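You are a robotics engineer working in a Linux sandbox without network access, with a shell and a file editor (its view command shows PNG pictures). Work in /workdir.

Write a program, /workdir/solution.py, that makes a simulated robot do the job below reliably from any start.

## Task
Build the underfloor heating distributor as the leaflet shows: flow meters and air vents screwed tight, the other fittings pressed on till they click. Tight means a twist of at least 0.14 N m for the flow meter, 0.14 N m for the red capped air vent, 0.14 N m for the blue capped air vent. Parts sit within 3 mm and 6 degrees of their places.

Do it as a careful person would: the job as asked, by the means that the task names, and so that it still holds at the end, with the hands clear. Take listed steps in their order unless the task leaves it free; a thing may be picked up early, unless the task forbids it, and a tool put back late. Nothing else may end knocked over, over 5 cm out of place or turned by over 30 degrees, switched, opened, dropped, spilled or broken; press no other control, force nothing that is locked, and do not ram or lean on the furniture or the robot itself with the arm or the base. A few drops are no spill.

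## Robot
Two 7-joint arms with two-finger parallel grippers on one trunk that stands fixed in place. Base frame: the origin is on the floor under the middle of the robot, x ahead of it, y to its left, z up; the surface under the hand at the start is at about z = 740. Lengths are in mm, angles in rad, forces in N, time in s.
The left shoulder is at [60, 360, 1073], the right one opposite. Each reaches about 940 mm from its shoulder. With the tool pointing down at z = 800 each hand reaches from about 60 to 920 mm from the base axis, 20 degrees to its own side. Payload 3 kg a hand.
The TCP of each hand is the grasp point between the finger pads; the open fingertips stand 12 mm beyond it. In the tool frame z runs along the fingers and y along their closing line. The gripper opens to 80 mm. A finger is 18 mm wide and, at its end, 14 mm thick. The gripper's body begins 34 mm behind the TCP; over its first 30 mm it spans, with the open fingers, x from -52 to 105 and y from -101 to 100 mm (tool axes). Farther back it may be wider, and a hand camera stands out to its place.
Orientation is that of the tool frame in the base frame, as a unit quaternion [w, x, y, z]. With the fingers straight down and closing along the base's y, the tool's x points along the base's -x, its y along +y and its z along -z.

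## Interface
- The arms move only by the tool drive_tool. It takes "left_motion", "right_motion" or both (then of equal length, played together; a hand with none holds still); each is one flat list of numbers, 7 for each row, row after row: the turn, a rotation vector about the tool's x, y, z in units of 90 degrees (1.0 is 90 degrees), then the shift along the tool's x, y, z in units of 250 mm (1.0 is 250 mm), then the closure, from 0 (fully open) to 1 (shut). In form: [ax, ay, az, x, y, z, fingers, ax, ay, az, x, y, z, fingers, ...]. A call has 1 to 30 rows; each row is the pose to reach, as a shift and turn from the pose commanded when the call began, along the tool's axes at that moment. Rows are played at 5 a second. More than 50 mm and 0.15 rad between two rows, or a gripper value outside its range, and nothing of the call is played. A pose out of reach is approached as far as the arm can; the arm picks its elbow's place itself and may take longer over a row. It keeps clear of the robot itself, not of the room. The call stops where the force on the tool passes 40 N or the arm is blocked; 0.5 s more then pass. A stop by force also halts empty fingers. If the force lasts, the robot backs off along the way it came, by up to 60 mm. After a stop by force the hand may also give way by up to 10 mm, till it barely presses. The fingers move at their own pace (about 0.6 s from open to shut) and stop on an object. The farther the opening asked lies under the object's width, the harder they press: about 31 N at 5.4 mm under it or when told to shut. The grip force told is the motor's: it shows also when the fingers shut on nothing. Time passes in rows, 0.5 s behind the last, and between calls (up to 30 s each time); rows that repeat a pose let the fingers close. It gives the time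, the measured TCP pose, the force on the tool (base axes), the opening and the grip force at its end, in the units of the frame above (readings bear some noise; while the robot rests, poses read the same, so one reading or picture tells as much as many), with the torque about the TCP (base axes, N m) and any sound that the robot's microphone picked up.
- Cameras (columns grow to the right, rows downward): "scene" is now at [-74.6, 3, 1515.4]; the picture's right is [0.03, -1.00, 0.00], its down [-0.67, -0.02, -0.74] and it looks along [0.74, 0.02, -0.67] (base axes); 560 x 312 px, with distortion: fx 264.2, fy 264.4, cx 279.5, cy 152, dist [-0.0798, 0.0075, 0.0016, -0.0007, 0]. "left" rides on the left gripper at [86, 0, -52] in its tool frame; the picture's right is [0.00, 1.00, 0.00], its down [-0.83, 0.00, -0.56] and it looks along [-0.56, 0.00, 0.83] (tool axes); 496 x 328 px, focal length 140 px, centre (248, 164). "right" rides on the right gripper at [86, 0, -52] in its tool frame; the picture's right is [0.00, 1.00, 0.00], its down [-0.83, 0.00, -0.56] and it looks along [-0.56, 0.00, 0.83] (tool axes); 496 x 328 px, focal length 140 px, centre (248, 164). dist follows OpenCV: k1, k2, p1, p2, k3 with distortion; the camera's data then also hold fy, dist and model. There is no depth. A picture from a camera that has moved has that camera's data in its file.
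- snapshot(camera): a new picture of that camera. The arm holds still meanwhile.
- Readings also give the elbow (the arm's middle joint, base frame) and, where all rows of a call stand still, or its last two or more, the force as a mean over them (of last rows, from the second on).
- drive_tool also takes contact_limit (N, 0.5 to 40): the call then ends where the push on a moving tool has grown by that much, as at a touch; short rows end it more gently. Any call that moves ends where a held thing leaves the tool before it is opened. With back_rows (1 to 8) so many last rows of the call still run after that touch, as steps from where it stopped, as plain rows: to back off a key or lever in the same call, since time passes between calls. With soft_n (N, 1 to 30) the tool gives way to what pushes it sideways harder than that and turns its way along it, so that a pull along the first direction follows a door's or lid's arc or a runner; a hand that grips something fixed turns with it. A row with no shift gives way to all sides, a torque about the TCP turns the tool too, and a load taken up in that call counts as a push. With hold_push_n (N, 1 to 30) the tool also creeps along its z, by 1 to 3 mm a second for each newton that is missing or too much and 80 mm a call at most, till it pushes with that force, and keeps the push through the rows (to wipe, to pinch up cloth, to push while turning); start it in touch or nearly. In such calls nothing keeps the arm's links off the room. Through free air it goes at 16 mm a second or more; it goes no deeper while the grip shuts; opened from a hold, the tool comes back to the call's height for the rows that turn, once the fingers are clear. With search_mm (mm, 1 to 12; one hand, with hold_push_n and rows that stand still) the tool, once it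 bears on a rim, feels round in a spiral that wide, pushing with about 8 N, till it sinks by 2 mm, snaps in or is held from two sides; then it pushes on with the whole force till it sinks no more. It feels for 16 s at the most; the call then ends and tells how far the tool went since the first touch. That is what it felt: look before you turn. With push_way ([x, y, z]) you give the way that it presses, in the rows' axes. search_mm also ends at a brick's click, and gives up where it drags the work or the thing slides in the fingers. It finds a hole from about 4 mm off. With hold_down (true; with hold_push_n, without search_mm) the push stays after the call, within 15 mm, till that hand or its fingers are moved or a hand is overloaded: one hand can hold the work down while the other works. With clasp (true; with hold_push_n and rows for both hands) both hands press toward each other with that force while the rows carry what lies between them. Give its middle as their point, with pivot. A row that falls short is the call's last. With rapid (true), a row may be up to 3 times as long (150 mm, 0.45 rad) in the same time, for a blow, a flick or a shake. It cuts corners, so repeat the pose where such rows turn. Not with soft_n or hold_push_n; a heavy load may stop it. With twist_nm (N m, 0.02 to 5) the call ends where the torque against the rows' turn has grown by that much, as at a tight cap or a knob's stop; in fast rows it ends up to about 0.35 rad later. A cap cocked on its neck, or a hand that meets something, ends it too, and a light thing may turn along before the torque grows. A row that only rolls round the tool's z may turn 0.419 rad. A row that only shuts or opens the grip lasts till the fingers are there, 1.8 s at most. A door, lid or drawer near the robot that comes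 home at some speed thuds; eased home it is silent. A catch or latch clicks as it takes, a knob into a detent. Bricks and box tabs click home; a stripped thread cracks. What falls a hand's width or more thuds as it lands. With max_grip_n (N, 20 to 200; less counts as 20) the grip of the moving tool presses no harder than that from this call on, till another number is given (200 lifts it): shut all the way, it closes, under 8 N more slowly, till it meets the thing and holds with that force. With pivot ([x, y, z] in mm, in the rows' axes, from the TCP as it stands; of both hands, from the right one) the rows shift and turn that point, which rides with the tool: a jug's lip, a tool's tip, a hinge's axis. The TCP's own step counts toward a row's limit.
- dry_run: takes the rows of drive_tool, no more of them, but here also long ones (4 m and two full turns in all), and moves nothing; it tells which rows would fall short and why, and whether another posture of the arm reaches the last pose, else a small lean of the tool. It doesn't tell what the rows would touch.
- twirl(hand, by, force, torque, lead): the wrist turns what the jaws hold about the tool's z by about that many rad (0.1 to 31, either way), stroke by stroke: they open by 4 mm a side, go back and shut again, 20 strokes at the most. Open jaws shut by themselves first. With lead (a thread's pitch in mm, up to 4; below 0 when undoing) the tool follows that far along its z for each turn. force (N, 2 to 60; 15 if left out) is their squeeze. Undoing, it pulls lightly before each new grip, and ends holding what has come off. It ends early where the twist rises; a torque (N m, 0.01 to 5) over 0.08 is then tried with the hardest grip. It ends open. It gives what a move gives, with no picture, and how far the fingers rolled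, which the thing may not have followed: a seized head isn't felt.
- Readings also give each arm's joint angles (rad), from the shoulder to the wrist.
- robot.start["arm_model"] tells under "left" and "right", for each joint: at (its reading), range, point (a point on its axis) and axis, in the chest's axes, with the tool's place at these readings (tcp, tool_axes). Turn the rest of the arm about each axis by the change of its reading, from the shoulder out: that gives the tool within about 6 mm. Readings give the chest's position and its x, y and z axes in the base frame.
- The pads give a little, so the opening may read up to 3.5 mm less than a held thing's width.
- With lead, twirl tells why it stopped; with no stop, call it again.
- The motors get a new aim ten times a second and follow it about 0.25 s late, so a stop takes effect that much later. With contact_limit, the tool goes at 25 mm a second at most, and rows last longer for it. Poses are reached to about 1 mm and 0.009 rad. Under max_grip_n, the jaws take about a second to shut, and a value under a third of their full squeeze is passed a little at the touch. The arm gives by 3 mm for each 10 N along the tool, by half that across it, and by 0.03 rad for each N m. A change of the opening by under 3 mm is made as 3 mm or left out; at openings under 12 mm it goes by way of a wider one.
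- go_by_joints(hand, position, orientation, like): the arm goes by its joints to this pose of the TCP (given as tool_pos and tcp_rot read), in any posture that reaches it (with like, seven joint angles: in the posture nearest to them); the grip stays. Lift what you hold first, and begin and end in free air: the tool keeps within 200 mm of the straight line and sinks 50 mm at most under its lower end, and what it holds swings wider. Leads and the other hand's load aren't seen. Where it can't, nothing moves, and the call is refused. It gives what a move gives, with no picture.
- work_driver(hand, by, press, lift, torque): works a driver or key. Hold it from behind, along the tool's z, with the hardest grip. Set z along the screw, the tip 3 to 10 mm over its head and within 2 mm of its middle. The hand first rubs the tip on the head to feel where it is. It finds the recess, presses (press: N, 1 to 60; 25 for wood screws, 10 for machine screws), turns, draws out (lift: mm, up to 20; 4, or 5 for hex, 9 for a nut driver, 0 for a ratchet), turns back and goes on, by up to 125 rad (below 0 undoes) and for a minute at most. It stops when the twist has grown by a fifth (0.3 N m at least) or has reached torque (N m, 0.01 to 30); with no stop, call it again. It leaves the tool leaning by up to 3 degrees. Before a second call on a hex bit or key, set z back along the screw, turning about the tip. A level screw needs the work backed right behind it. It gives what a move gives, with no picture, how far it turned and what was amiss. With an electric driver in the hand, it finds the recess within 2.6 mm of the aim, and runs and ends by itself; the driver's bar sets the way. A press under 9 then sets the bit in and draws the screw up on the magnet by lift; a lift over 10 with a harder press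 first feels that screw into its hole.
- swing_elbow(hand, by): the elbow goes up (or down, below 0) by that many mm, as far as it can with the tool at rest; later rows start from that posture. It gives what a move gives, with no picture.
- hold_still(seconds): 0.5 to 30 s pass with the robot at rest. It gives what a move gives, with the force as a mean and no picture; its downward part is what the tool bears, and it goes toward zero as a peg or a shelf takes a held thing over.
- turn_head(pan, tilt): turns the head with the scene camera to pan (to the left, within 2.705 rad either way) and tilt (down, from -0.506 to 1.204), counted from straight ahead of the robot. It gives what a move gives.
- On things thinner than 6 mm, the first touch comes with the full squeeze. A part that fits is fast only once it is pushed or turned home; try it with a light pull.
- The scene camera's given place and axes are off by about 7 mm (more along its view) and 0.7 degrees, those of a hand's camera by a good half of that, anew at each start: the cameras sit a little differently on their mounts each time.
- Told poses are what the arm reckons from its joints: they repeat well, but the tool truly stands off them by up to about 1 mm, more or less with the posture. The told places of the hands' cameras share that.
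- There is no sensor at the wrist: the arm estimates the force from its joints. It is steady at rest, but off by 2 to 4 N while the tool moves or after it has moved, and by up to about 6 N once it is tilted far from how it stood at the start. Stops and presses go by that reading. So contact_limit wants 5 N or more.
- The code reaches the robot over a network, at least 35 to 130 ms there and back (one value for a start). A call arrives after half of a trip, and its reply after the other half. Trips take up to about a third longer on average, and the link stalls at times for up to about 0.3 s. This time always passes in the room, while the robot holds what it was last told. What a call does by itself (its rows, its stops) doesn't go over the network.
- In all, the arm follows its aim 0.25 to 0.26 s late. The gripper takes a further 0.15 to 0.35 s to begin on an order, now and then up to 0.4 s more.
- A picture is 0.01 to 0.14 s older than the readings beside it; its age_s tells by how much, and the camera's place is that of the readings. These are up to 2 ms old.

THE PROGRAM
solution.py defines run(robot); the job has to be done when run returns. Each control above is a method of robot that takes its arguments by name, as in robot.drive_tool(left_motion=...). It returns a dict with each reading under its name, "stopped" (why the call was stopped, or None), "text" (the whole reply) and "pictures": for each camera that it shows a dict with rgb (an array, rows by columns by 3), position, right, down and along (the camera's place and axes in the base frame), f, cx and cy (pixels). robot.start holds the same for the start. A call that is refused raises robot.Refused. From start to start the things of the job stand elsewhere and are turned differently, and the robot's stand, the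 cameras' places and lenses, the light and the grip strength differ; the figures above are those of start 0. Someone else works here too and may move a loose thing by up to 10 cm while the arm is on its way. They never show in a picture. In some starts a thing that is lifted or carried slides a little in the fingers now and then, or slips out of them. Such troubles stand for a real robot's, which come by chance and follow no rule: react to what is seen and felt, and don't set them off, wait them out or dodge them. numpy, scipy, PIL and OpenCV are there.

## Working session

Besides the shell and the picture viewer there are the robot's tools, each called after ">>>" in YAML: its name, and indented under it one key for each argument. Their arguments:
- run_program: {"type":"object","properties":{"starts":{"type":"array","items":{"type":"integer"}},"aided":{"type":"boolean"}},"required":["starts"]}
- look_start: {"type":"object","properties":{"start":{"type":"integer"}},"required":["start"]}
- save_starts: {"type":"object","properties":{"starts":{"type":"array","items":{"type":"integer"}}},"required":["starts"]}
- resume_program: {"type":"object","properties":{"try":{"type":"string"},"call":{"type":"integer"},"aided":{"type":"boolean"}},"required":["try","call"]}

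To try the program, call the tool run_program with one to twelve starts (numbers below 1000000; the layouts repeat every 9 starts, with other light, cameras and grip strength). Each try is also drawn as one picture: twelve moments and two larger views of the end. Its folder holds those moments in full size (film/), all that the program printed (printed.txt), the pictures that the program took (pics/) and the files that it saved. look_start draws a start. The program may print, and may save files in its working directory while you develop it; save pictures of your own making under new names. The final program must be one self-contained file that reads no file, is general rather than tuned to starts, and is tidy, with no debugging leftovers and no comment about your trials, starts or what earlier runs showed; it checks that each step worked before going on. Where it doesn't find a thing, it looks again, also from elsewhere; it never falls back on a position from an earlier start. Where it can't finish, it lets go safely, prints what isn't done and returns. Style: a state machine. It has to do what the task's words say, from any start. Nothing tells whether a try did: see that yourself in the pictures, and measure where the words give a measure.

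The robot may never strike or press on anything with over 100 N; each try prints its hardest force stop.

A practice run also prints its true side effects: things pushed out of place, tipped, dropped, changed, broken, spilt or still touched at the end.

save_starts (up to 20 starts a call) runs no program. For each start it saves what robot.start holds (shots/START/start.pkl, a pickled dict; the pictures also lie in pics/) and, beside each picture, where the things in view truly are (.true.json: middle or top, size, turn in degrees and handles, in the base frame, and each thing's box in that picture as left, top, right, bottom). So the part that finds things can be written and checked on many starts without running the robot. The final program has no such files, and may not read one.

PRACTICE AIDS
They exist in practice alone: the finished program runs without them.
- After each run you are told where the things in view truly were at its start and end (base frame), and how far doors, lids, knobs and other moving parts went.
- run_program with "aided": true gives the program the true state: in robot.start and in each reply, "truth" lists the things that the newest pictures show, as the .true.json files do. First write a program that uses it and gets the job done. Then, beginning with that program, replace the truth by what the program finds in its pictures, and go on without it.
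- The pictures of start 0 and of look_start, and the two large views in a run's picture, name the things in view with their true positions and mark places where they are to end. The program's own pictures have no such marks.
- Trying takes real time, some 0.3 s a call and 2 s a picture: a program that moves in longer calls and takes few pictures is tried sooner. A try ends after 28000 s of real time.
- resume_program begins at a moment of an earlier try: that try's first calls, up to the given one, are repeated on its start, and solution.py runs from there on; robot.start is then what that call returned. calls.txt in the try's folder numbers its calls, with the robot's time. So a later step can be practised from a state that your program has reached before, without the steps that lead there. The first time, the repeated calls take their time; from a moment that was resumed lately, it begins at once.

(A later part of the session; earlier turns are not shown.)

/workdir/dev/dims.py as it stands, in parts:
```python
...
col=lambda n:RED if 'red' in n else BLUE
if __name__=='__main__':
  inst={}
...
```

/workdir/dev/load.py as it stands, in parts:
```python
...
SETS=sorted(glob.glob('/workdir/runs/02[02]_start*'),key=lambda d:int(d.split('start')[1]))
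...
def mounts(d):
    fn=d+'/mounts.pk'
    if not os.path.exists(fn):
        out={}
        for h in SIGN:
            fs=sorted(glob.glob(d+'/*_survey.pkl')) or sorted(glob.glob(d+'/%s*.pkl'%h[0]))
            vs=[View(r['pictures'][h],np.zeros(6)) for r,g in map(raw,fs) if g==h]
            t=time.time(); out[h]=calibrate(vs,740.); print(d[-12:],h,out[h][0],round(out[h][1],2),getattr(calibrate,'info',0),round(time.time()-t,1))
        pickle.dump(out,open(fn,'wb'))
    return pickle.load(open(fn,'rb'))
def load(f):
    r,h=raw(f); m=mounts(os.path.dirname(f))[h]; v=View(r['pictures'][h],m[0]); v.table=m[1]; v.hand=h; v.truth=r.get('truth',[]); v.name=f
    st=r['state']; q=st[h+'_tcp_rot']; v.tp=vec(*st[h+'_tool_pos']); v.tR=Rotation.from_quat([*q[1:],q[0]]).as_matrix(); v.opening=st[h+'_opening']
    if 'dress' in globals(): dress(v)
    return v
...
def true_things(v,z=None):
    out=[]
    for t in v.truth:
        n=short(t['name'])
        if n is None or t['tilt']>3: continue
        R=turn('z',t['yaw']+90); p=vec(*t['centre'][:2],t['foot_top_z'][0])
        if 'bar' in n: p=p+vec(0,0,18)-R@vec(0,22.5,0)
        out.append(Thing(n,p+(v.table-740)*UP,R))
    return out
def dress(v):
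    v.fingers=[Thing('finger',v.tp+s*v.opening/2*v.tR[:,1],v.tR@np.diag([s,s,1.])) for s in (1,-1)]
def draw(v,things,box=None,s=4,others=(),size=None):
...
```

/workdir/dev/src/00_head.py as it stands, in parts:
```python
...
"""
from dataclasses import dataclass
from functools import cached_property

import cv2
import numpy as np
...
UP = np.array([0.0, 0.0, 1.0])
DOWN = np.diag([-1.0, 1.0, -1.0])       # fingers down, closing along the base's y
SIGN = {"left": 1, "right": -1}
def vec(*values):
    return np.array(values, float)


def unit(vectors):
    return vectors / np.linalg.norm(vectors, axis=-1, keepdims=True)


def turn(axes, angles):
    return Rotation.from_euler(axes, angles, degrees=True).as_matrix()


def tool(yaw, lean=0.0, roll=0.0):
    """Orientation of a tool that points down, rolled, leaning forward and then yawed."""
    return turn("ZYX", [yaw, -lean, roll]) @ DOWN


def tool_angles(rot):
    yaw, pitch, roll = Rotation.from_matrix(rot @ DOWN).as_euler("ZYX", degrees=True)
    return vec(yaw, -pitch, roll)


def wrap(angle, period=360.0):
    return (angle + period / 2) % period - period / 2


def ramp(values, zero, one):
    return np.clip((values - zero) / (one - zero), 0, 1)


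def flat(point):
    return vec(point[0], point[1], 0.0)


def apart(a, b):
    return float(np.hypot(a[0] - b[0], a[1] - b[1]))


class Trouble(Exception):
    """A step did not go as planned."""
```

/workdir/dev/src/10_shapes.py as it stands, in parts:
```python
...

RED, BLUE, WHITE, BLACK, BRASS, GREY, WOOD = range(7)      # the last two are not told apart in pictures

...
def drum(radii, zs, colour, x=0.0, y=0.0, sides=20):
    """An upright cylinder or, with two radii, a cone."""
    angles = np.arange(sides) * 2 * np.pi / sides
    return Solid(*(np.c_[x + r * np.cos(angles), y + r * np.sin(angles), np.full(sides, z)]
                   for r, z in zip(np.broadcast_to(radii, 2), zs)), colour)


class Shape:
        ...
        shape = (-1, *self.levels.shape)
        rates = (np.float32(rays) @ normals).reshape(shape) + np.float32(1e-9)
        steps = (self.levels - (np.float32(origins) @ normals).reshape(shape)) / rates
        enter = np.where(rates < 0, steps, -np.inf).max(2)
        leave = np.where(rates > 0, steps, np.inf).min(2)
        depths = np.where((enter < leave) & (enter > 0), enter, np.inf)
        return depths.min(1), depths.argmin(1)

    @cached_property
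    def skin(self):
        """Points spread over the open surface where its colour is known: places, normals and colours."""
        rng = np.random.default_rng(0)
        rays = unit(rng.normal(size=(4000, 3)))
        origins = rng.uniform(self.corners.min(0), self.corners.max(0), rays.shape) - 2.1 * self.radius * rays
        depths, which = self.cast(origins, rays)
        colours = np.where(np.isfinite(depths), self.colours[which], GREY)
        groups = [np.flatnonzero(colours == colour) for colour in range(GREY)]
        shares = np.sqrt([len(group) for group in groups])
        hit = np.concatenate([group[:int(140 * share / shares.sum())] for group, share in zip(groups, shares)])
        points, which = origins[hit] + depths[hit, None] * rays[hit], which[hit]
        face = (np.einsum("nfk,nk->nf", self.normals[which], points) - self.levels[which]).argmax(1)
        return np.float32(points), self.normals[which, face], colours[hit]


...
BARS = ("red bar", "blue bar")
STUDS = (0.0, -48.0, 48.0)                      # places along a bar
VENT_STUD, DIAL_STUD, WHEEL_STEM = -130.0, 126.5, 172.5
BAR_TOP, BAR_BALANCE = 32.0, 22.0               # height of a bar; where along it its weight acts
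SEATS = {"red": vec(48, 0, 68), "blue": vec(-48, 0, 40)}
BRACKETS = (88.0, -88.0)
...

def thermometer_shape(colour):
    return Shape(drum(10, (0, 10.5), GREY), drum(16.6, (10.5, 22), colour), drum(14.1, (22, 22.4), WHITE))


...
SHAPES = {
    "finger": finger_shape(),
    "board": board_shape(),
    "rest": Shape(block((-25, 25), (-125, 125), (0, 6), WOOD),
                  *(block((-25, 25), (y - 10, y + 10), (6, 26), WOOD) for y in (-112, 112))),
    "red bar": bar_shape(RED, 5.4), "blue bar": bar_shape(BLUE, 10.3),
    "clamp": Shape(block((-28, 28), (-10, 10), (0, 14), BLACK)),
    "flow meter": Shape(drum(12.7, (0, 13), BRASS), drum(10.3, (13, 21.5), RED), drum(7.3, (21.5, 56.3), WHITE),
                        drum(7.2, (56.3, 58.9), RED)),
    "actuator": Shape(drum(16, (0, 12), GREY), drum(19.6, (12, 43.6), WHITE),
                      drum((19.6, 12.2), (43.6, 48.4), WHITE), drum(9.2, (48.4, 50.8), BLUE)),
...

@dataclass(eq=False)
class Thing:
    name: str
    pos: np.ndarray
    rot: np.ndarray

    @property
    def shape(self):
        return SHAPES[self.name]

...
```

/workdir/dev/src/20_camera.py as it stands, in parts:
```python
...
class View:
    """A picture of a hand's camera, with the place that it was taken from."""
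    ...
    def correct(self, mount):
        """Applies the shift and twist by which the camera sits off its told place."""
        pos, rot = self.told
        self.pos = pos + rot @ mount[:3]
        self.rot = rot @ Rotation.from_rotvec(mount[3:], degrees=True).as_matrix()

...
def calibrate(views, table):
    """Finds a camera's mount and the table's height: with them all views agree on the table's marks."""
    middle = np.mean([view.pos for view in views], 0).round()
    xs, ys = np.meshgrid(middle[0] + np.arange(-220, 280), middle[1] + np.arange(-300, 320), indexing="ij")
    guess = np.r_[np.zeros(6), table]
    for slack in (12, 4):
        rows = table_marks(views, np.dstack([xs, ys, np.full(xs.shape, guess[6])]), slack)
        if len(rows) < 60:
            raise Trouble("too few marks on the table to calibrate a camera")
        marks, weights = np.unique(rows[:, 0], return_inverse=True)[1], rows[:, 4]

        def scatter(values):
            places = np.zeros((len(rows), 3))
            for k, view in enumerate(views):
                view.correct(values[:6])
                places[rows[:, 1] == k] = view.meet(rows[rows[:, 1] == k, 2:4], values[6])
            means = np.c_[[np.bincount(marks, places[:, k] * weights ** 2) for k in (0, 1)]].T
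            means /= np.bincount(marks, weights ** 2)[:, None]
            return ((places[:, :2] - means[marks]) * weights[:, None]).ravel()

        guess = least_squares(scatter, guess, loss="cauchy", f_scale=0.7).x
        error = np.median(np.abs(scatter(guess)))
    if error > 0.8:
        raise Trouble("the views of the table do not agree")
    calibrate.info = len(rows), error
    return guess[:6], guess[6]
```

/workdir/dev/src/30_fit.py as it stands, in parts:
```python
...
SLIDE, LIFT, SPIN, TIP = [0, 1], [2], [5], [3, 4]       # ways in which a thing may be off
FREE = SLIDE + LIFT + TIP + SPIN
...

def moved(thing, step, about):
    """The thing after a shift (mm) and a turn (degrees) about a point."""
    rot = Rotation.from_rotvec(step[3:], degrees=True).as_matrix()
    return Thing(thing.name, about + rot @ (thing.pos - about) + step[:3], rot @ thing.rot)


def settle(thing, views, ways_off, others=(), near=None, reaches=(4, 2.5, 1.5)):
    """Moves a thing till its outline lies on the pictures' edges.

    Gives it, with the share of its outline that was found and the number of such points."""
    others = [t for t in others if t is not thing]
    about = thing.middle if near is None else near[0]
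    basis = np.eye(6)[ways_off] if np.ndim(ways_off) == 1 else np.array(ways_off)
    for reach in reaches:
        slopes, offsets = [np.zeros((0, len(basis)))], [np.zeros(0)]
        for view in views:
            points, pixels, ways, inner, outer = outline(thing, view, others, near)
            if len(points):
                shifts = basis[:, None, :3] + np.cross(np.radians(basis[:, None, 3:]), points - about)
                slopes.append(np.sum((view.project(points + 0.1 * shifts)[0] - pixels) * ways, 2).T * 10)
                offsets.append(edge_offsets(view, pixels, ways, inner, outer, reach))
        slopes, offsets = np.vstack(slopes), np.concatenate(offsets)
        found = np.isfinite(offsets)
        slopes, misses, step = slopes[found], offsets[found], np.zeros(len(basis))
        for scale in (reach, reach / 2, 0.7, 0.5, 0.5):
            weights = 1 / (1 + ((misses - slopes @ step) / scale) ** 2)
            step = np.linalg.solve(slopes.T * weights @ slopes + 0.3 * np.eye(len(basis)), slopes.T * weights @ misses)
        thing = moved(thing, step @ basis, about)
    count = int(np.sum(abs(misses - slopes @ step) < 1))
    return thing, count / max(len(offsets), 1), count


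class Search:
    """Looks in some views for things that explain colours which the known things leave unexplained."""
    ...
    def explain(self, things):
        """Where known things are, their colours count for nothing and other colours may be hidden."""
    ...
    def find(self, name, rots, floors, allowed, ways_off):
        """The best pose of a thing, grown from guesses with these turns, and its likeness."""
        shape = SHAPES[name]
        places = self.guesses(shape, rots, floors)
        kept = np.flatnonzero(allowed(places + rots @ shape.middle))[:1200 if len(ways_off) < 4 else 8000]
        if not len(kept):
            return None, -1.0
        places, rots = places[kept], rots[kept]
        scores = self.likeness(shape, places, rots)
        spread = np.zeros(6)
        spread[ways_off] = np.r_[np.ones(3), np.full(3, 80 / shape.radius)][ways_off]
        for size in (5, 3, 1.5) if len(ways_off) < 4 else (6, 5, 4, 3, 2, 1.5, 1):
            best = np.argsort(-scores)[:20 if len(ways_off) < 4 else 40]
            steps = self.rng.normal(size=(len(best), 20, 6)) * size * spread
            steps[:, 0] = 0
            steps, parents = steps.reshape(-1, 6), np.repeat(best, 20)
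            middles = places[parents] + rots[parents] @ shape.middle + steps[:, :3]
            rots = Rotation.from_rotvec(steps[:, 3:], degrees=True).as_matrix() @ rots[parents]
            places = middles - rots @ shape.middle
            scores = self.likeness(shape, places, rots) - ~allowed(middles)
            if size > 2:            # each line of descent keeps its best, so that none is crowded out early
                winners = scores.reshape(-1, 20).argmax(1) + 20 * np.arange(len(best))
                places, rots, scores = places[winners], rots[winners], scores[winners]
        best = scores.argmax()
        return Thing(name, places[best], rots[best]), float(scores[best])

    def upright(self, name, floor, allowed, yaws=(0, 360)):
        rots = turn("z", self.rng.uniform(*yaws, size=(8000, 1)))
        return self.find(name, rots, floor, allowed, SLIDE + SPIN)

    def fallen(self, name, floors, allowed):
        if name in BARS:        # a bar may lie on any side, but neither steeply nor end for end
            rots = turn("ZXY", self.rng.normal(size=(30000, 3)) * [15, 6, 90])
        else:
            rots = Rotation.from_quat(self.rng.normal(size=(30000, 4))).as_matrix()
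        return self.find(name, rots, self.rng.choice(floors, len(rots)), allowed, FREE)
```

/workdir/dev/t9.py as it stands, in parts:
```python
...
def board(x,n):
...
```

```bash
cd /workdir/dev/src && python3 - <<'E'
import re
s=open('00_head.py').read()
s=s.replace("from dataclasses import dataclass\nfrom functools import cached_property\n","from dataclasses import dataclass\nfrom enum import Enum\nfrom functools import cached_property, lru_cache\n")
s=s.replace('''def tool_angles(rot):
    yaw, pitch, roll = Rotation.from_matrix(rot @ DOWN).as_euler("ZYX", degrees=True)
    return vec(yaw, -pitch, roll)
''','''def tool_angles(rot):
    return Rotation.from_matrix(rot @ DOWN).as_euler("ZYX", degrees=True) * [1, -1, 1]


def swing(start, goal):
    """The least turn that takes one direction into another."""
    axis = np.cross(start, goal)
    return Rotation.from_rotvec(unit(axis + 1e-12) * np.arctan2(np.linalg.norm(axis), start @ goal)).as_matrix()
''')
s=s.replace('''class Trouble(Exception):
    """A step did not go as planned."""

''','''class Pose:
    def __init__(self, pos, rot):
        self.pos, self.rot = pos, rot

    def __matmul__(self, other):
        return Pose(self.place(other.pos), self.rot @ other.rot)

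    @property
    def tilt(self):
        return float(np.degrees(np.arccos(np.clip(self.rot[2, 2], -1, 1))))

    @property
    def yaw(self):
        return float(np.degrees(np.arctan2(self.rot[1, 0], self.rot[0, 0])))

    def place(self, points):
        return self.pos + points @ self.rot.T

    def inverse(self):
        return Pose(-self.pos @ self.rot, self.rot.T)

    def shifted(self, shift):
        return Pose(self.pos + shift, self.rot)

    def turned(self, rot, about):
        return Pose(about + rot @ (self.pos - about), rot @ self.rot)

    def at_height(self, z):
        return Pose(flat(self.pos) + z * UP, self.rot)


class Trouble(Exception):
    """A step did not go as planned."""
''')
open('00_head.py','w').write(s)

s=open('10_shapes.py').read()
i=s.index('@dataclass(eq=False)\nclass Thing:')
s=s[:i]+'''class Thing(Pose):
    def __init__(self, name, pose):
        super().__init__(pose.pos, pose.rot)
        self.name, self.shape, self.reliefs = name, SHAPES[name], {}

    @property
    def middle(self):
        return self.place(self.shape.middle)

    def put(self, pose):
        self.pos, self.rot, self.reliefs = pose.pos, pose.rot, {}

    def cast(self, origins, rays):
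        return self.shape.cast((origins - self.pos) @ self.rot, rays @ self.rot)

    def relief(self, margin):
        """The height of its top, grown all round by a margin, on a grid of whole mm; and where that begins."""
        if not self.reliefs:
            corners = self.place(self.shape.corners)
            low, high = np.int32(corners.min(0)) - 1, np.int32(corners.max(0)) + 2
            grid = np.dstack(np.meshgrid(*map(np.arange, low[:2], high[:2]), high[2], indexing="ij"))
            depths = np.array([self.cast(row, vec(0.001, 0.002, -1)[None])[0] for row in grid])
            self.reliefs[0] = np.float32(np.maximum(high[2] - depths, 0)), low[:2]
        if margin not in self.reliefs:
            (heights, corner), wide = self.reliefs[0], int(margin)
            disc = np.uint8(np.hypot(*np.ogrid[-wide:wide + 1, -wide:wide + 1]) <= margin)
            self.reliefs[margin] = cv2.dilate(np.pad(heights, wide), disc) + margin, corner - wide
        return self.reliefs[margin]
'''
s=s.replace('''    @cached_property
    def skin(self):''','''    @cached_property
    def frame(self):
        """Points along all edges."""
        points = np.vstack([np.linspace(*solid.corners[ends], int(np.ptp(solid.corners[ends], axis=0).max() / 6) + 2)
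                            for solid in self.solids for ends in solid.edges[:, :2]])
        return points[np.unique(np.round(points / 5), axis=0, return_index=True)[1]]

    @cached_property
    def skin(self):''')
open('10_shapes.py','w').write(s)

s=open('20_camera.py').read()
s=s.replace("    calibrate.info = len(rows), error\n","")
open('20_camera.py','w').write(s)

s=open('30_fit.py').read()
s=s.replace('''def moved(thing, step, about):
    """The thing after a shift (mm) and a turn (degrees) about a point."""
    rot = Rotation.from_rotvec(step[3:], degrees=True).as_matrix()
    return Thing(thing.name, about + rot @ (thing.pos - about) + step[:3], rot @ thing.rot)


''','''@dataclass
class Fit:
    """A thing's pose in pictures; how many points of its outline they should show, and the share that they do."""
    pose: Pose
    points: int
    share: float


''')
s=s.replace('''    """Moves a thing till its outline lies on the pictures' edges.

    Gives it, with the share of its outline that was found and the number of such points."""
''','''    """The pose near a thing's own in which its outline lies on the pictures' edges."""
''')
s=s.replace('''        thing = moved(thing, step @ basis, about)
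    count = int(np.sum(abs(misses - slopes @ step) < 1))
    return thing, count / max(len(offsets), 1), count
''','''        shift, twist = np.split(step @ basis, 2)
        thing = Thing(thing.name, thing.turned(Rotation.from_rotvec(twist, degrees=True).as_matrix(), about).shifted(shift))
    return Fit(thing, len(offsets), np.sum(abs(misses - slopes @ step) < 1) / max(len(offsets), 1))
''')
s=s.replace("return Thing(name, places[best], rots[best]), float(scores[best])","return Thing(name, Pose(places[best], rots[best])), float(scores[best])")
open('30_fit.py','w').write(s)

s=open('../load.py').read()
s=s.replace("out.append(Thing(n,p+(v.table-740)*UP,R))","out.append(Thing(n,Pose(p+(v.table-740)*UP,R)))").replace("Thing('finger',v.tp+s*v.opening/2*v.tR[:,1],v.tR@np.diag([s,s,1.]))","Thing('finger',Pose(v.tp+s*v.opening/2*v.tR[:,1],v.tR@np.diag([s,s,1.])))")
open('../load.py','w').write(s)
E
cat > 35_world.py <<'E'


# ---------------------------------------------------------------- what stands where

@dataclass(frozen=True)
class Kind:
    width: float            # between the pads
    heights: tuple          # of the pads' middle over the foot; beyond the first two, for fallen parts alone
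    entered: float          # a foot that stands no higher than this over its seat has found its stud
    screwed: bool = False
    round: bool = True


KINDS = {
    "bar": Kind(32.0, (16,), 4.0, round=False),
    "clamp": Kind(20.0, (13.5, 15, 7, 10), 5.0, round=False),
    "meter": Kind(14.6, (38, 43, 30), 7.6, screwed=True),
    "actuator": Kind(39.2, (32, 37, 25), 5.5),
    "vent": Kind(28.6, (27, 31, 22), 7.6, screwed=True),
    "thermometer": Kind(33.2, (15, 19, 8, 11), 8.4),
    "wheel": Kind(40.0, (15, 19, 8, 11), 8.7),
}
REST_HEIGHT, OUTLETS = 26.0, 18.0       # a bar's underside on its rest; how far its outlets hang down
WALL = 245.0                            # how far behind the board's middle the leaflet stands


def kind_of(thing):
    return KINDS[thing.name.split()[-1]]


def stands(thing):
    return thing.tilt < 4


class Slot:
    """A place in the distributor, given in the frame of the board or bar that carries it."""

    def __init__(self, name, base, offset):
        self.name, self.base, self.offset, self.filled = name, base, Pose(offset, np.eye(3)), False
        self.part = Thing(name, self.seat)

    @property
    def seat(self):
        return self.base @ self.offset


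def leaflet(board):
    """All slots, in the order in which they are filled."""
    bars = {colour: Slot(f"{colour} bar", board, SEATS[colour]) for colour in ("blue", "red")}

    def on_bar(colour, name, along):
        return Slot(name, bars[colour].part, vec(0, along, BAR_TOP))

    return [*bars.values(),
            *(Slot("clamp", board, SEATS[colour] + vec(0, y, BAR_TOP + 1)) for y in BRACKETS for colour in SEATS),
            *(on_bar("red", "flow meter", y) for y in STUDS),
            *(on_bar("blue", "actuator", y) for y in STUDS),
            *(on_bar(colour, f"{colour} vent", VENT_STUD) for colour in ("blue", "red")),
            *(on_bar(colour, f"{colour} thermometer", DIAL_STUD) for colour in ("red", "blue")),
            *(on_bar(colour, f"{colour} wheel", WHEEL_STEM) for colour in ("red", "blue"))]


class Terrain:
    """The heights of some things, as seen from above."""
    CORNER, SIZE = np.array([0, -1200]), np.array([1400, 2400])

    def __init__(self, things):
        self.things, self.grids = things, {}

    def shortfall(self, points, margin):
        """By how much sets of points would have to rise to keep a margin from the things."""
        if margin not in self.grids:
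            self.grids[margin] = np.zeros(self.SIZE, np.float32)
            for thing in self.things:
                heights, corner = thing.relief(margin)
                i, j = corner - self.CORNER
                window = self.grids[margin][i:i + heights.shape[0], j:j + heights.shape[1]]
                np.maximum(window, heights, out=window)
        cells = np.clip(np.int32(points[..., :2] - self.CORNER + 0.5), 0, self.SIZE - 1)
        return (self.grids[margin][cells[..., 0], cells[..., 1]] - points[..., 2]).max(-1)


class World:
    """What is known of the table and the things on it."""
    RARITY = ("bar", "actuator", "wheel", "thermometer", "vent", "meter", "clamp")      # plainest to see first

    def __init__(self, table):
        self.table, self.board = table, None
        self.rests, self.slots, self.loose, self.missing = [], [], [], []

    @property
    def fixtures(self):
        return [self.board, *self.rests, *(slot.part for slot in self.slots if slot.filled)] if self.board else []

    @property
    def things(self):
        return self.fixtures + self.loose

    def terrain(self, without=None):
        return Terrain([thing for thing in self.things if thing is not without])

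    def within(self, points):
        """Whether points lie in the space where the job's things can be."""
        x, y, z = points.T
        far = self.board.pos[0] + WALL if self.board else 1000
        return (x > 380) & (x < far) & (abs(y) < 750) & (z > self.table) & (z < self.table + 150)

    def lose(self, part):
        self.loose.remove(part)
        self.missing.append(part)

    def refit(self, thing, views, distance, **options):
        """A thing's pose in those views that are near enough; what stands is taken to stay upright."""
        views = [view for view in views if np.linalg.norm(view.pos - thing.middle) < distance + thing.shape.radius]
        if stands(thing):
            ways_off = SLIDE if thing.name != "board" and kind_of(thing).round else SLIDE + SPIN
        else:
            ways_off = FREE if len(views) > 1 else SLIDE + SPIN
        return settle(thing, views, ways_off, self.things, **options)

    def review(self, views):
        """Corrects the poses of the loose parts that these views show well, or finds them missing."""
        for part in list(self.loose):
            fit = self.refit(part, views, 200)
            if fit.points > 15 and fit.share > 0.45:
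                part.put(fit.pose)
            elif fit.points > 25 and fit.share < 0.2:
                self.lose(part)

    def find_board(self, views):
        guess, _ = Search(views, []).upright("board", self.table, self.within, (-25, 25))
        fit = guess and self.refit(guess, views, 300)
        if not fit or fit.share < 0.4:
            raise Trouble("the board is not to be seen")
        self.board = Thing("board", fit.pose)
        self.slots = leaflet(self.board)
        self.missing = [Thing(slot.name, slot.seat) for slot in self.slots]

    def find_missing(self, views):
        search = Search(views, self.things)
        for part in sorted(self.missing, key=lambda part: self.RARITY.index(part.name.split()[-1])):
            fits = self.standing_fits(part.name, search)
            if not any(fit.share > 0.55 for fit in fits):
                fits += self.fallen_fits(part.name, search)
            best = max(fits, key=lambda fit: fit.share, default=None)
            if best and best.share > 0.42:
                part.put(best.pose)
                self.missing.remove(part)
                self.loose.append(part)
                search.explain([part])
                if part.name in BARS and len(self.rests) < len(BARS):
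                    self.rests.append(Thing("rest", part.at_height(self.table)))

    def standing_fits(self, name, search):
        if name in BARS:
            guesses = [search.upright(name, self.table + REST_HEIGHT - OUTLETS, self.within, (-25, 25))]
        else:
            guesses = [search.upright(name, self.table, self.within)]
        fits = [self.refit(guess, search.views, 350) for guess, likeness in guesses if likeness > -0.1]
        return [fit for fit in fits if fit.points > 15]

    def fallen_fits(self, name, search):
        guess, likeness = search.fallen(name, (self.table, self.table, self.table + 12), self.within)
        fits = [self.refit(guess, search.views, 350, reaches=(4, 3, 2.5, 2, 1.5, 1.5))] if likeness > 0 else []
        return [fit for fit in fits if fit.points > 15]
E
cat > 40_plan.py <<'E'


# ---------------------------------------------------------------- planning grips and routes

PAD = 3.5                               # from the TCP to the pads' middle, along the fingers
SPINS = np.arange(-180, 180, 15)
SPARE = 14.0                            # how much wider than a part the fingers open to take it
BAR_OPENING, BAR_GRIP, ROCKING = 62.0, 25.0, 12.0


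def box_points(low, high, step):
    axes = [np.linspace(a, b, int(np.ceil((b - a) / step)) + 1) for a, b in zip(low, high)]
    points = np.stack(np.meshgrid(*axes), -1).reshape(-1, 3)
    return points[((points == low) | (points == high)).any(1)]


@lru_cache
def gripper_points(opening):
    """Points on the fingers, body, plug, camera and wrist, in the tool's frame."""
    finger = box_points((-9, 0, -34), (9, 14, 12), 4.7)
    finger[:, 1] = opening / 2 + finger[:, 1] * (1 + ramp(finger[:, 2], 0, -26) * 12 / 14)
    return np.float32(np.vstack([
        finger, finger * [1, -1, 1],
        box_points((-20, -102, -50), (20, 102, -34), 9), box_points((-31, -102, -90), (31, 102, -50), 16),
        box_points((-52, -16, -81), (-20, 16, -44), 9), box_points((20, -13, -70), (108, 13, -42), 9),
        *(drum(55, (z, z - 40), GREY, sides=16).corners for z in (-120, -200))]))


def shoulder(side):
    return vec(60, 360 * SIGN[side], 1073)


def strain(side, pos, rot, table):
    """How awkward poses are for an arm: 0 if handy, infinite if out of its reach."""
    ahead = rot[..., 2]
    arm = pos - 207 * ahead - shoulder(side)
    along = np.sum(arm * ahead, -1, keepdims=True)
    wrist = arm - 88 * unit(arm - along * ahead)
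    stretch = np.linalg.norm(wrist, axis=-1)
    yaw = SIGN[side] * np.degrees(np.arctan2(-rot[..., 1, 0], -rot[..., 0, 0]))
    outward = yaw - SIGN[side] * np.degrees(np.arctan2(arm[..., 1], arm[..., 0]))
    possible = (stretch < 713) & (outward < 100) & (yaw > -166) & (wrist[..., 2] + shoulder(side)[2] > table + 100)
    return np.where(possible, 0.04 * np.maximum(stretch - 670, 0) + 0.01 * np.maximum(abs(outward) - 45, 0), np.inf)


def ease(world, terrain, side, poses, opening):
    """How good each of an array of tool poses is: its room in mm, less its strain; -inf if it is impossible."""
    pos, rot = np.float32(poses.pos).reshape(-1, 3), np.float32(poses.rot).reshape(-1, 3, 3)
    strains, room = strain(side, pos, rot, world.table), np.full(len(pos), -np.inf)
    hopeful, cloud = np.flatnonzero(np.isfinite(strains)), gripper_points(opening)
    for margin, points in ((0, cloud[::9]), (1.5, cloud), (3, cloud), (5, cloud)):
        points = pos[hopeful, None] + points @ rot[hopeful].transpose(0, 2, 1)
        free = (points[..., 2] > world.table + 1 + margin / 3) & (points[..., 0] < world.board.pos[0] + WALL - margin)
        hopeful = hopeful[free.all(1) & (terrain.shortfall(points, margin) <= 0)]
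        room[hopeful] = margin or -np.inf
    return (room - strains).reshape(poses.pos.shape[:-1])


def grip(spin, lean, point, shy=0.0):
    """The tool's pose in a part's frame, with the pads' middle at a point or a little short of it."""
    rot = tool(spin, lean)
    return Pose(point - (PAD + shy) * rot[:, 2], rot)


def combined(frames, grips):
    """The tool's poses for each grip on each frame, as one pose of arrays."""
    (places, rots), (offsets, turns) = ((np.array([p.pos for p in poses]), np.array([p.rot for p in poses]))
                                        for poses in (frames, grips))
    return Pose(places + np.einsum("sij,gj->gsi", rots, offsets), np.einsum("sij,gjk->gsik", rots, turns))


def alike(pose, kind):
    """The frames in which a part looks the same."""
    return [Pose(pose.pos, pose.rot @ turn("z", spin)) for spin in (SPINS if kind.round else (0, 180))]


@dataclass
class Move:
    """One part's way in one hand, to its slot or to a free spot on the table."""
    side: str
    part: Thing
    grip: Pose              # the tool in the part's frame, as it closes
    place: Pose             # the tool where it lets go
    width: float
    slot: Slot = None
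    score: float = 0.0

    @property
    def pick(self):
        return self.part @ self.grip


def release_opening(part, width):
    return width + (6.5 if part.name == "clamp" else 9.0)


def pairings(world, side, part, width, grips, frames, slot=None):
    """The moves that take a part with one of these grips into one of these frames."""
    picks = combined(alike(part, kind_of(part)), grips)
    pick_ease = ease(world, world.terrain(), side, picks, width + SPARE)
    usable = np.flatnonzero(np.isfinite(pick_ease).any(1))
    if not len(usable):
        return []
    places = combined(frames, [grips[g] for g in usable])
    place_ease = ease(world, world.terrain(part), side, places, release_opening(part, width))
    if slot and kind_of(part).screwed:          # the strokes need room to both sides
        narrow, wide = (np.min([np.roll(place_ease, k, 1) for k in range(-n, n + 1)], 0) for n in (1, 3))
        place_ease = np.maximum(narrow - 3, np.maximum(wide, np.minimum(np.roll(narrow, 1, 1), np.roll(narrow, -1, 1)) - 1))
    moves = []
    for row, g in enumerate(usable):
        starts, goals = (tool_angles(rots) for rots in (picks.rot[g], places.rot[row]))
        scores = (pick_ease[g] - 0.03 * abs(starts[:, 1]))[:, None] + place_ease[row]
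        scores -= 0.008 * abs(starts[:, None, 0] - goals[:, 0]) + 0.3 * g / len(grips)
        for i, j in zip(*np.unravel_index(np.argsort(-scores, None)[:6], scores.shape)):
            if np.isfinite(scores[i, j]):
                moves.append(Move(side, part, part.inverse() @ Pose(picks.pos[g, i], picks.rot[g, i]),
                                  Pose(places.pos[row, j], places.rot[row, j]), width, slot, scores[i, j]))
    return moves


def upright_grips(kind):
    return [grip(0, lean, height * UP) for height in kind.heights[:2] for lean in range(-30, 31, 5)]


def fitting_moves(world, slot, part):
    """The moves that take a standing part straight to a slot."""
    kind = kind_of(part)
    moves = [move for side in SIGN
             for move in pairings(world, side, part, kind.width, upright_grips(kind), alike(slot.seat, kind), slot)]
    for move in moves:
        move.score -= apart(part.pos, slot.seat.pos) / 200
    return moves


def fitters(world, slot):
    """The hands that can work at a slot."""
    kind = kind_of(slot)
    places = combined(alike(slot.seat, kind), [grip(0, lean, kind.heights[0] * UP) for lean in (0, 10, 20)])
    return [side for side in SIGN if np.isfinite(strain(side, places.pos, places.rot, world.table)).any()]


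def free_spots(world, part, slot):
    """Places in front of the board from which a part can go on to a slot, nearest first."""
    spots = [world.board.place(vec(x, y, 0)) for x in (-175, -215, -255) for y in range(-480, 481, 30)]
    spots = [spot for spot in spots
             if all(apart(spot, other.middle) > other.shape.radius + 55 for other in world.loose if other is not part)
             and any(strain(side, spot + 20 * UP, DOWN, world.table) < 0.5 for side in fitters(world, slot))]
    return sorted(spots, key=lambda spot: apart(spot, part.middle) + 0.3 * apart(spot, slot.seat.pos))


def lying_at(part, spot, tilt, across):
    """The frames of a part that touches the table at a spot, tilted about the grip's closing line."""
    frames = []
    for yaw in SPINS:
        rot = turn("ZYZ", [yaw, tilt, -across])
        lowest = (part.shape.corners @ rot[2]).min()
        frames.append(Pose(spot - flat(rot @ part.shape.middle) - lowest * UP, rot))
    return frames


def aside_moves(world, part, slot):
    """Sets of moves that take a part to a free spot and leave it as upright as they can, best set first."""
    kind, across, width = kind_of(part), 0, kind_of(part).width
    grips, tilts = upright_grips(kind), [0]
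    if not stands(part):
        if not kind.round and abs(part.rot[2, 1]) > 0.3:        # on its side, a clamp is taken end to end
            across, width = 90, np.ptp(part.shape.corners[:, 0])
        grips = [grip(across, lean, height * UP, shy)
                 for shy in (0, 5) for height in kind.heights for lean in range(-180, 180, 5)]
        tilts = [tilt for tilt in (0, 8, 16, 60, 75, 90, 100, 110) if tilt < max(part.tilt - 40, 1)]
    for tilt in tilts:
        for spot in free_spots(world, part, slot)[:8:2]:
            frames = [frame for sign in {tilt, -tilt} for frame in lying_at(part, spot, sign, across)]
            yield [move for side in SIGN for move in pairings(world, side, part, width, grips, frames)]


def bar_moves(world, slot, bar):
    """The moves that take a bar from its rest to its seat, each with the loose parts that are in its way.

    The rest is so far off that the tool has to reach it rolled back; the bar rolls with it as the grip shuts."""
    side = "left" if bar.pos[1] > world.board.pos[1] else "right"
    axis = vec(0, BAR_GRIP, BAR_TOP / 2)
    options = []
    for lean in (-10, -16, -22):
        level = grip(90 * SIGN[side], lean, axis)
        for roll in range(20, 38, 2):
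            move = Move(side, bar, level.turned(turn("y", -roll), axis), slot.seat @ level, BAR_TOP, slot)
            poses = (move.pick, rocked(move.pick, ROCKING), move.place)
            if all(np.isfinite(strain(side, pose.pos, pose.rot, world.table)) for pose in poses):
                swept = [poses[0], *(backed(poses[1], way) for way in (0, 20, 40, 60))]
                points = np.vstack([*(pose.place(gripper_points(BAR_OPENING)) for pose in swept),
                                    slot.seat.place(bar.shape.frame)])
                blockers = [part for part in world.loose
                            if part.name not in BARS and Terrain([part]).shortfall(points, 5) > 0]
                move.score = -10 * len(blockers) - roll / 10
                options.append((move, blockers))
                break
    return sorted(options, key=lambda option: -option[0].score)


def rocked(pose, angle):
    """The tool turned about the closing line through the pads' middle."""
    return pose.turned(Rotation.from_rotvec(-angle * pose.rot[:, 1], degrees=True).as_matrix(), pose.place(PAD * UP))


def backed(pose, way):
    return pose.shifted(-way * pose.rot[:, 2])


def shut_in(world):
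    """The loose parts that could not be taken any more once the distributor has grown around them."""
    built = [world.board, *world.rests, *(slot.part for slot in world.slots)]
    parts = []
    for part in world.loose:
        if part.name not in BARS and stands(part):
            kind = kind_of(part)
            step = min(k for k, slot in enumerate(world.slots[::-1]) if slot.name == part.name)
            terrain = Terrain([part, *built[:len(built) - step - 1]])
            picks = combined(alike(part, kind), upright_grips(kind))
            if max(ease(world, terrain, side, picks, kind.width + SPARE).max() for side in SIGN) < 1.6:
                parts.append(part)
    return parts


def stepped(waypoints, pace):
    """Poses, one for each row of motion, along waypoints of x, y, z, yaw, lean and roll."""
    steps = np.diff(waypoints, axis=0)
    costs = np.max([np.linalg.norm(steps[:, :3], axis=1) / pace, -steps[:, 2] / 15,
                    np.linalg.norm(steps[:, 3:], axis=1) / 7], 0)
    total = np.r_[0, np.cumsum(costs + 1e-6)]
    marks = np.linspace(0, total[-1], int(np.ceil(total[-1])) + 1)[1:]
    rows = np.transpose([np.interp(marks, total, column) for column in np.transpose(waypoints)])
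    return [Pose(row[:3], tool(*row[3:])) for row in rows]


def waypoint(pose):
    return np.r_[pose.pos, tool_angles(pose.rot)]


def route(terrain, start, goal, cloud, floor, pace, margin=17):
    """A way up, across and down toward a goal, as low as the floor and the margin over the things allow."""
    line = np.linspace(waypoint(start), waypoint(goal), 80)
    points = line[:, None, :3] * [1, 1, 0] + cloud @ np.array([tool(*row[3:]).T for row in line])
    needed = np.maximum(terrain.shortfall(points, margin), floor - points[..., 2].min(1))
    needed[[0, -1]] = np.maximum(needed[[0, -1]], line[[0, -1], 2])
    ridge = np.minimum(np.maximum.accumulate(needed), np.maximum.accumulate(needed[::-1])[::-1])
    run = np.linspace(0, apart(start.pos, goal.pos) + np.linalg.norm(line[-1, 3:] - line[0, 3:]), len(line))
    line[:, 2] = (ridge - abs(run - run[:, None])).max(1)
    rise = stepped([waypoint(start), line[0]], pace)
    return rise + rise[-1:] + stepped(line, pace) + stepped([line[-1], waypoint(goal.at_height(needed[-1]))], pace)
E
cat > 50_hand.py <<'E'


# ---------------------------------------------------------------- the hands

CRUISE, LOW = 72.0, 10.0        # least height over the table of an empty gripper, and of a carried part


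class Hand:
    def __init__(self, robot, side):
        self.robot, self.side, self.mount = robot, side, np.zeros(6)
        self.asked, self.log = 80.0, ""
        self.part, self.hold, self.width = None, None, 0.0      # what it holds, and that thing's pose in the tool
        self.read(robot.start)

    def read(self, reply):
        w, *xyz = reply[f"{self.side}_tcp_rot"]
        self.pose = Pose(vec(*reply[f"{self.side}_tool_pos"]), Rotation.from_quat([*xyz, w]).as_matrix())
        self.opening = reply[f"{self.side}_opening"]
        self.stopped = reply.get("stopped") or ""
        self.log += reply["text"]

    def rows(self, poses, openings):
        rows = []
        for pose, opening in zip(poses, openings):
            step = self.pose.inverse() @ pose
            rows += [*Rotation.from_matrix(step.rot).as_rotvec(degrees=True) / 90, *step.pos / 250, 1 - opening / 80]
        return {f"{self.side}_motion": [float(value) for value in rows]}

    def play(self, poses, openings=None, **options):
        """Moves through poses; tells whether it got to their end without a stop."""
        openings = np.broadcast_to(self.asked if openings is None else openings, len(poses))
        for first in range(0, len(poses), 30):
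            part = slice(first, first + 30)
            self.asked = openings[part][-1]
            self.read(self.robot.drive_tool(**self.rows(poses[part], openings[part]), **options))
            if self.part:
                self.part.put(self.pose @ self.hold)
                if self.opening < self.width - 6 or "left the tool" in self.stopped:
                    raise Trouble(f"the {self.part.name} slipped out of the fingers")
            if self.stopped:
                return False
        return True

    def can_reach(self, poses):
        reply = self.robot.dry_run(**self.rows(poses, [self.asked] * len(poses)))
        return "short by" not in reply["text"]

    def jaws(self, opening, **options):
        self.play([self.pose] * 2, opening, **options)

    def let_go(self, opening):
        self.part = None
        self.jaws(opening)

    def travel(self, world, goal, opening=None):
        """Goes over all things toward a goal, and stops at the safe height above it."""
        opening = self.asked if opening is None else opening
        if self.part:
            cloud = np.vstack([gripper_points(self.width), self.hold.place(self.part.shape.frame)])
            poses = route(world.terrain(self.part), self.pose, goal, cloud, world.table + LOW, 28)
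        else:
            poses = route(world.terrain(), self.pose, goal, gripper_points(max(opening, self.asked)),
                          world.table + CRUISE, 42)
        rising = [apart(pose.pos, self.pose.pos) < 0.01 and pose is not poses[-1] for pose in poses]
        if not self.play(poses, np.where(np.cumprod(rising), self.asked, opening)):
            raise Trouble(f"the {self.side} hand was stopped on its way")

    def feel(self, goal, limit=8.0, slow=0.0, way=UP):
        """Lines up with a goal and goes to it against a way, for the last mm slowly; tells whether it touched."""
        distance = max((self.pose.pos - goal.pos) @ way, 0.0)
        slow = min(slow, distance)
        above, near = goal.shifted(distance * way), goal.shifted(slow * way)
        poses = stepped([waypoint(self.pose), waypoint(above)], 10) + [above]
        poses += stepped([waypoint(above), waypoint(near)], 15) + stepped([waypoint(near), waypoint(goal)], 2)
        return not self.play(poses, contact_limit=limit)

    def look(self):
        picture = self.robot.snapshot(camera=self.side)["pictures"][self.side]
        fingers = [Thing("finger", self.pose @ Pose(vec(0, way * self.opening / 2, 0), np.diag([way, way, 1.0])))
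                   for way in (1, -1)]
        return View(picture, self.mount, fingers)

    def look_twice(self, world, goal, opening=None):
        """Views from beside a goal and from over it, which together tell heights."""
        across = unit(flat(goal.rot[:, 1]))
        across *= np.sign(across @ (shoulder(self.side) - goal.pos))
        views = []
        for pose in (goal.shifted(45 * across), goal):
            self.travel(world, pose, opening)
            views.append(self.look())
        return views
E
cat > 60_machine.py <<'E'


# ---------------------------------------------------------------- the state machine

# Poses of the left hand, mirrored for the right: x, y, height over the table, yaw, lean and roll.
SURVEY_POSES = ((560, 260, 160, 0, 0, 0), (760, 130, 190, 0, 10, 0), (760, 400, 180, 0, 10, 0),
                (720, 330, 160, 70, 0, 0), (720, 260, 160, -80, 0, 0), (560, 200, 140, -70, -20, 0),
                (520, 180, 120, 0, -25, 0), (520, 280, 130, 0, 0, 25), (520, 160, 130, 0, 0, -25),
                (560, 220, 120, 60, 15, 0))
PARKED = (450, 480, 210, 0, 0, 0)
TABLE = 740.0                   # about; the cameras measure it
PITCH, TWIST = 2.0, 0.22        # of the threads; the twist in N m at which a stroke ends
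MOST_MOVES = 12                 # for one slot

State = Enum("State", "SURVEY PLAN AIM PICK CARRY LAY INSERT PRESS SCREW RELEASE CHECK FIND RECOVER INSPECT END")


class Hopeless(Exception):
    """The job cannot be finished."""


def aligned(place, hold, seat, kind):
    """The tool's pose near a planned one that puts a held part squarely into its seat."""
    rot = swing((place @ hold).rot[:, 2], seat.rot[:, 2]) @ place.rot
    if not kind.round:
        rot = turn("z", wrap(seat.yaw - (Pose(place.pos, rot) @ hold).yaw, 180)) @ rot
    return Pose(seat.pos - rot @ hold.pos, rot)


def pecks(kind):
    """Shifts and turns with which to try a seat again."""
    if kind is KINDS["bar"]:
        return [(vec(x, y, 0), yaw) for y in (0, 1.8, -1.8)
                for x, yaw in ((0, 0), (1.3, 0), (-1.3, 0), (0, 0.8), (0, -0.8))]
    return [(turn("z", angle) @ vec(radius, 0, 0), 0) for radius, count in ((0, 1), (1.4, 6), (2.8, 10))
            for angle in np.arange(count) * 360 / count]


class Builder:
    """Each state is the method of its name, and gives the next state."""

    def __init__(self, robot):
        self.robot, self.world = robot, World(TABLE)
        self.hands = {side: Hand(robot, side) for side in SIGN}
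        self.hand = None            # the one at work; the other is parked
        self.move = self.seat = None
        self.tries, self.tries_left = [], MOST_MOVES

    def run(self, state=State.SURVEY):
        try:
            while state is not State.END:
                state = self.step(state)
        except Hopeless as reason:
            print(f"Giving up: {reason}.")
        self.withdraw()
        undone = [slot.name for slot in self.world.slots if not slot.filled] if self.world.board else ["everything"]
        print(f"Not fitted: {', '.join(undone)}." if undone else "The distributor is built.")

    def step(self, state):
        try:
            return getattr(self, state.name.lower())()
        except (Trouble, self.robot.Refused) as trouble:
            print(f"{state.name}: {trouble}")
            self.spend_try()
            return State.RECOVER

    def spend_try(self):
        self.tries_left -= 1
        if self.tries_left < 0:
            raise Hopeless("too many tries have failed")

    def withdraw(self):
        for hand in self.hands.values():
            try:
                if hand.part:
                    self.put_down()
                hand.travel(self.world, self.stance(hand, PARKED), 80)
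            except (Trouble, self.robot.Refused) as trouble:
                print(f"Withdrawing: {trouble}")

    def stance(self, hand, values):
        x, y, height, yaw, lean, roll = values
        sign = SIGN[hand.side]
        return Pose(vec(x, sign * y, self.world.table + height), tool(sign * yaw, lean, sign * roll))

    def take(self, side):
        """Makes one hand the working one."""
        if self.hand and self.hand.side != side:
            self.hand.travel(self.world, self.stance(self.hand, PARKED), 80)
        self.hand = self.hands[side]
        return self.hand

    def look_round(self, side, stances):
        hand, views = self.take(side), []
        for values in stances:
            hand.travel(self.world, self.stance(hand, values), 80)
            views.append(hand.look())
        return views

    # ---- looking

    def survey(self):
        views, tables = [], []
        for side, hand in self.hands.items():
            own = self.look_round(side, SURVEY_POSES)
            hand.mount, table = calibrate(own, self.world.table)
            for view in own:
                view.correct(hand.mount)
            views, tables = views + own, tables + [table]
        self.world.table = float(np.mean(tables))
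        self.world.find_board(views)
        self.world.find_missing(views)
        return State.PLAN

    def find(self):
        """Looks for missing parts near where they last were, and then all over the table."""
        world = self.world
        x, y, _ = world.missing[0].middle
        side = "left" if y > world.board.pos[1] else "right"
        x, y = np.clip(x, 540, 800), np.clip(SIGN[side] * y, 20, 480)
        views = self.look_round(side, ((x - 20, y + 110, 170, -55, 5, 0), (x - 70, y, 170, 0, 5, 0),
                                       (x - 30, max(y - 110, 30), 170, 45, 0, 0)))
        for side in (side, *(other for other in SIGN if other != side), None):
            world.review(views)
            world.find_missing(views)
            if not world.missing:
                return State.PLAN
            if side:
                views += self.look_round(side, SURVEY_POSES[:6])
        raise Hopeless(f"the {world.missing[0].name} is nowhere to be seen")

    def inspect(self):
        return State.END

    # ---- choosing

    def plan(self):
        world = self.world
        if world.missing:
            return State.FIND
        slot = next((slot for slot in world.slots if not slot.filled), None)
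        if slot is None:
            return State.INSPECT
        parts = sorted((part for part in world.loose if part.name == slot.name),
                       key=lambda part: (not stands(part), apart(part.pos, slot.seat.pos)))
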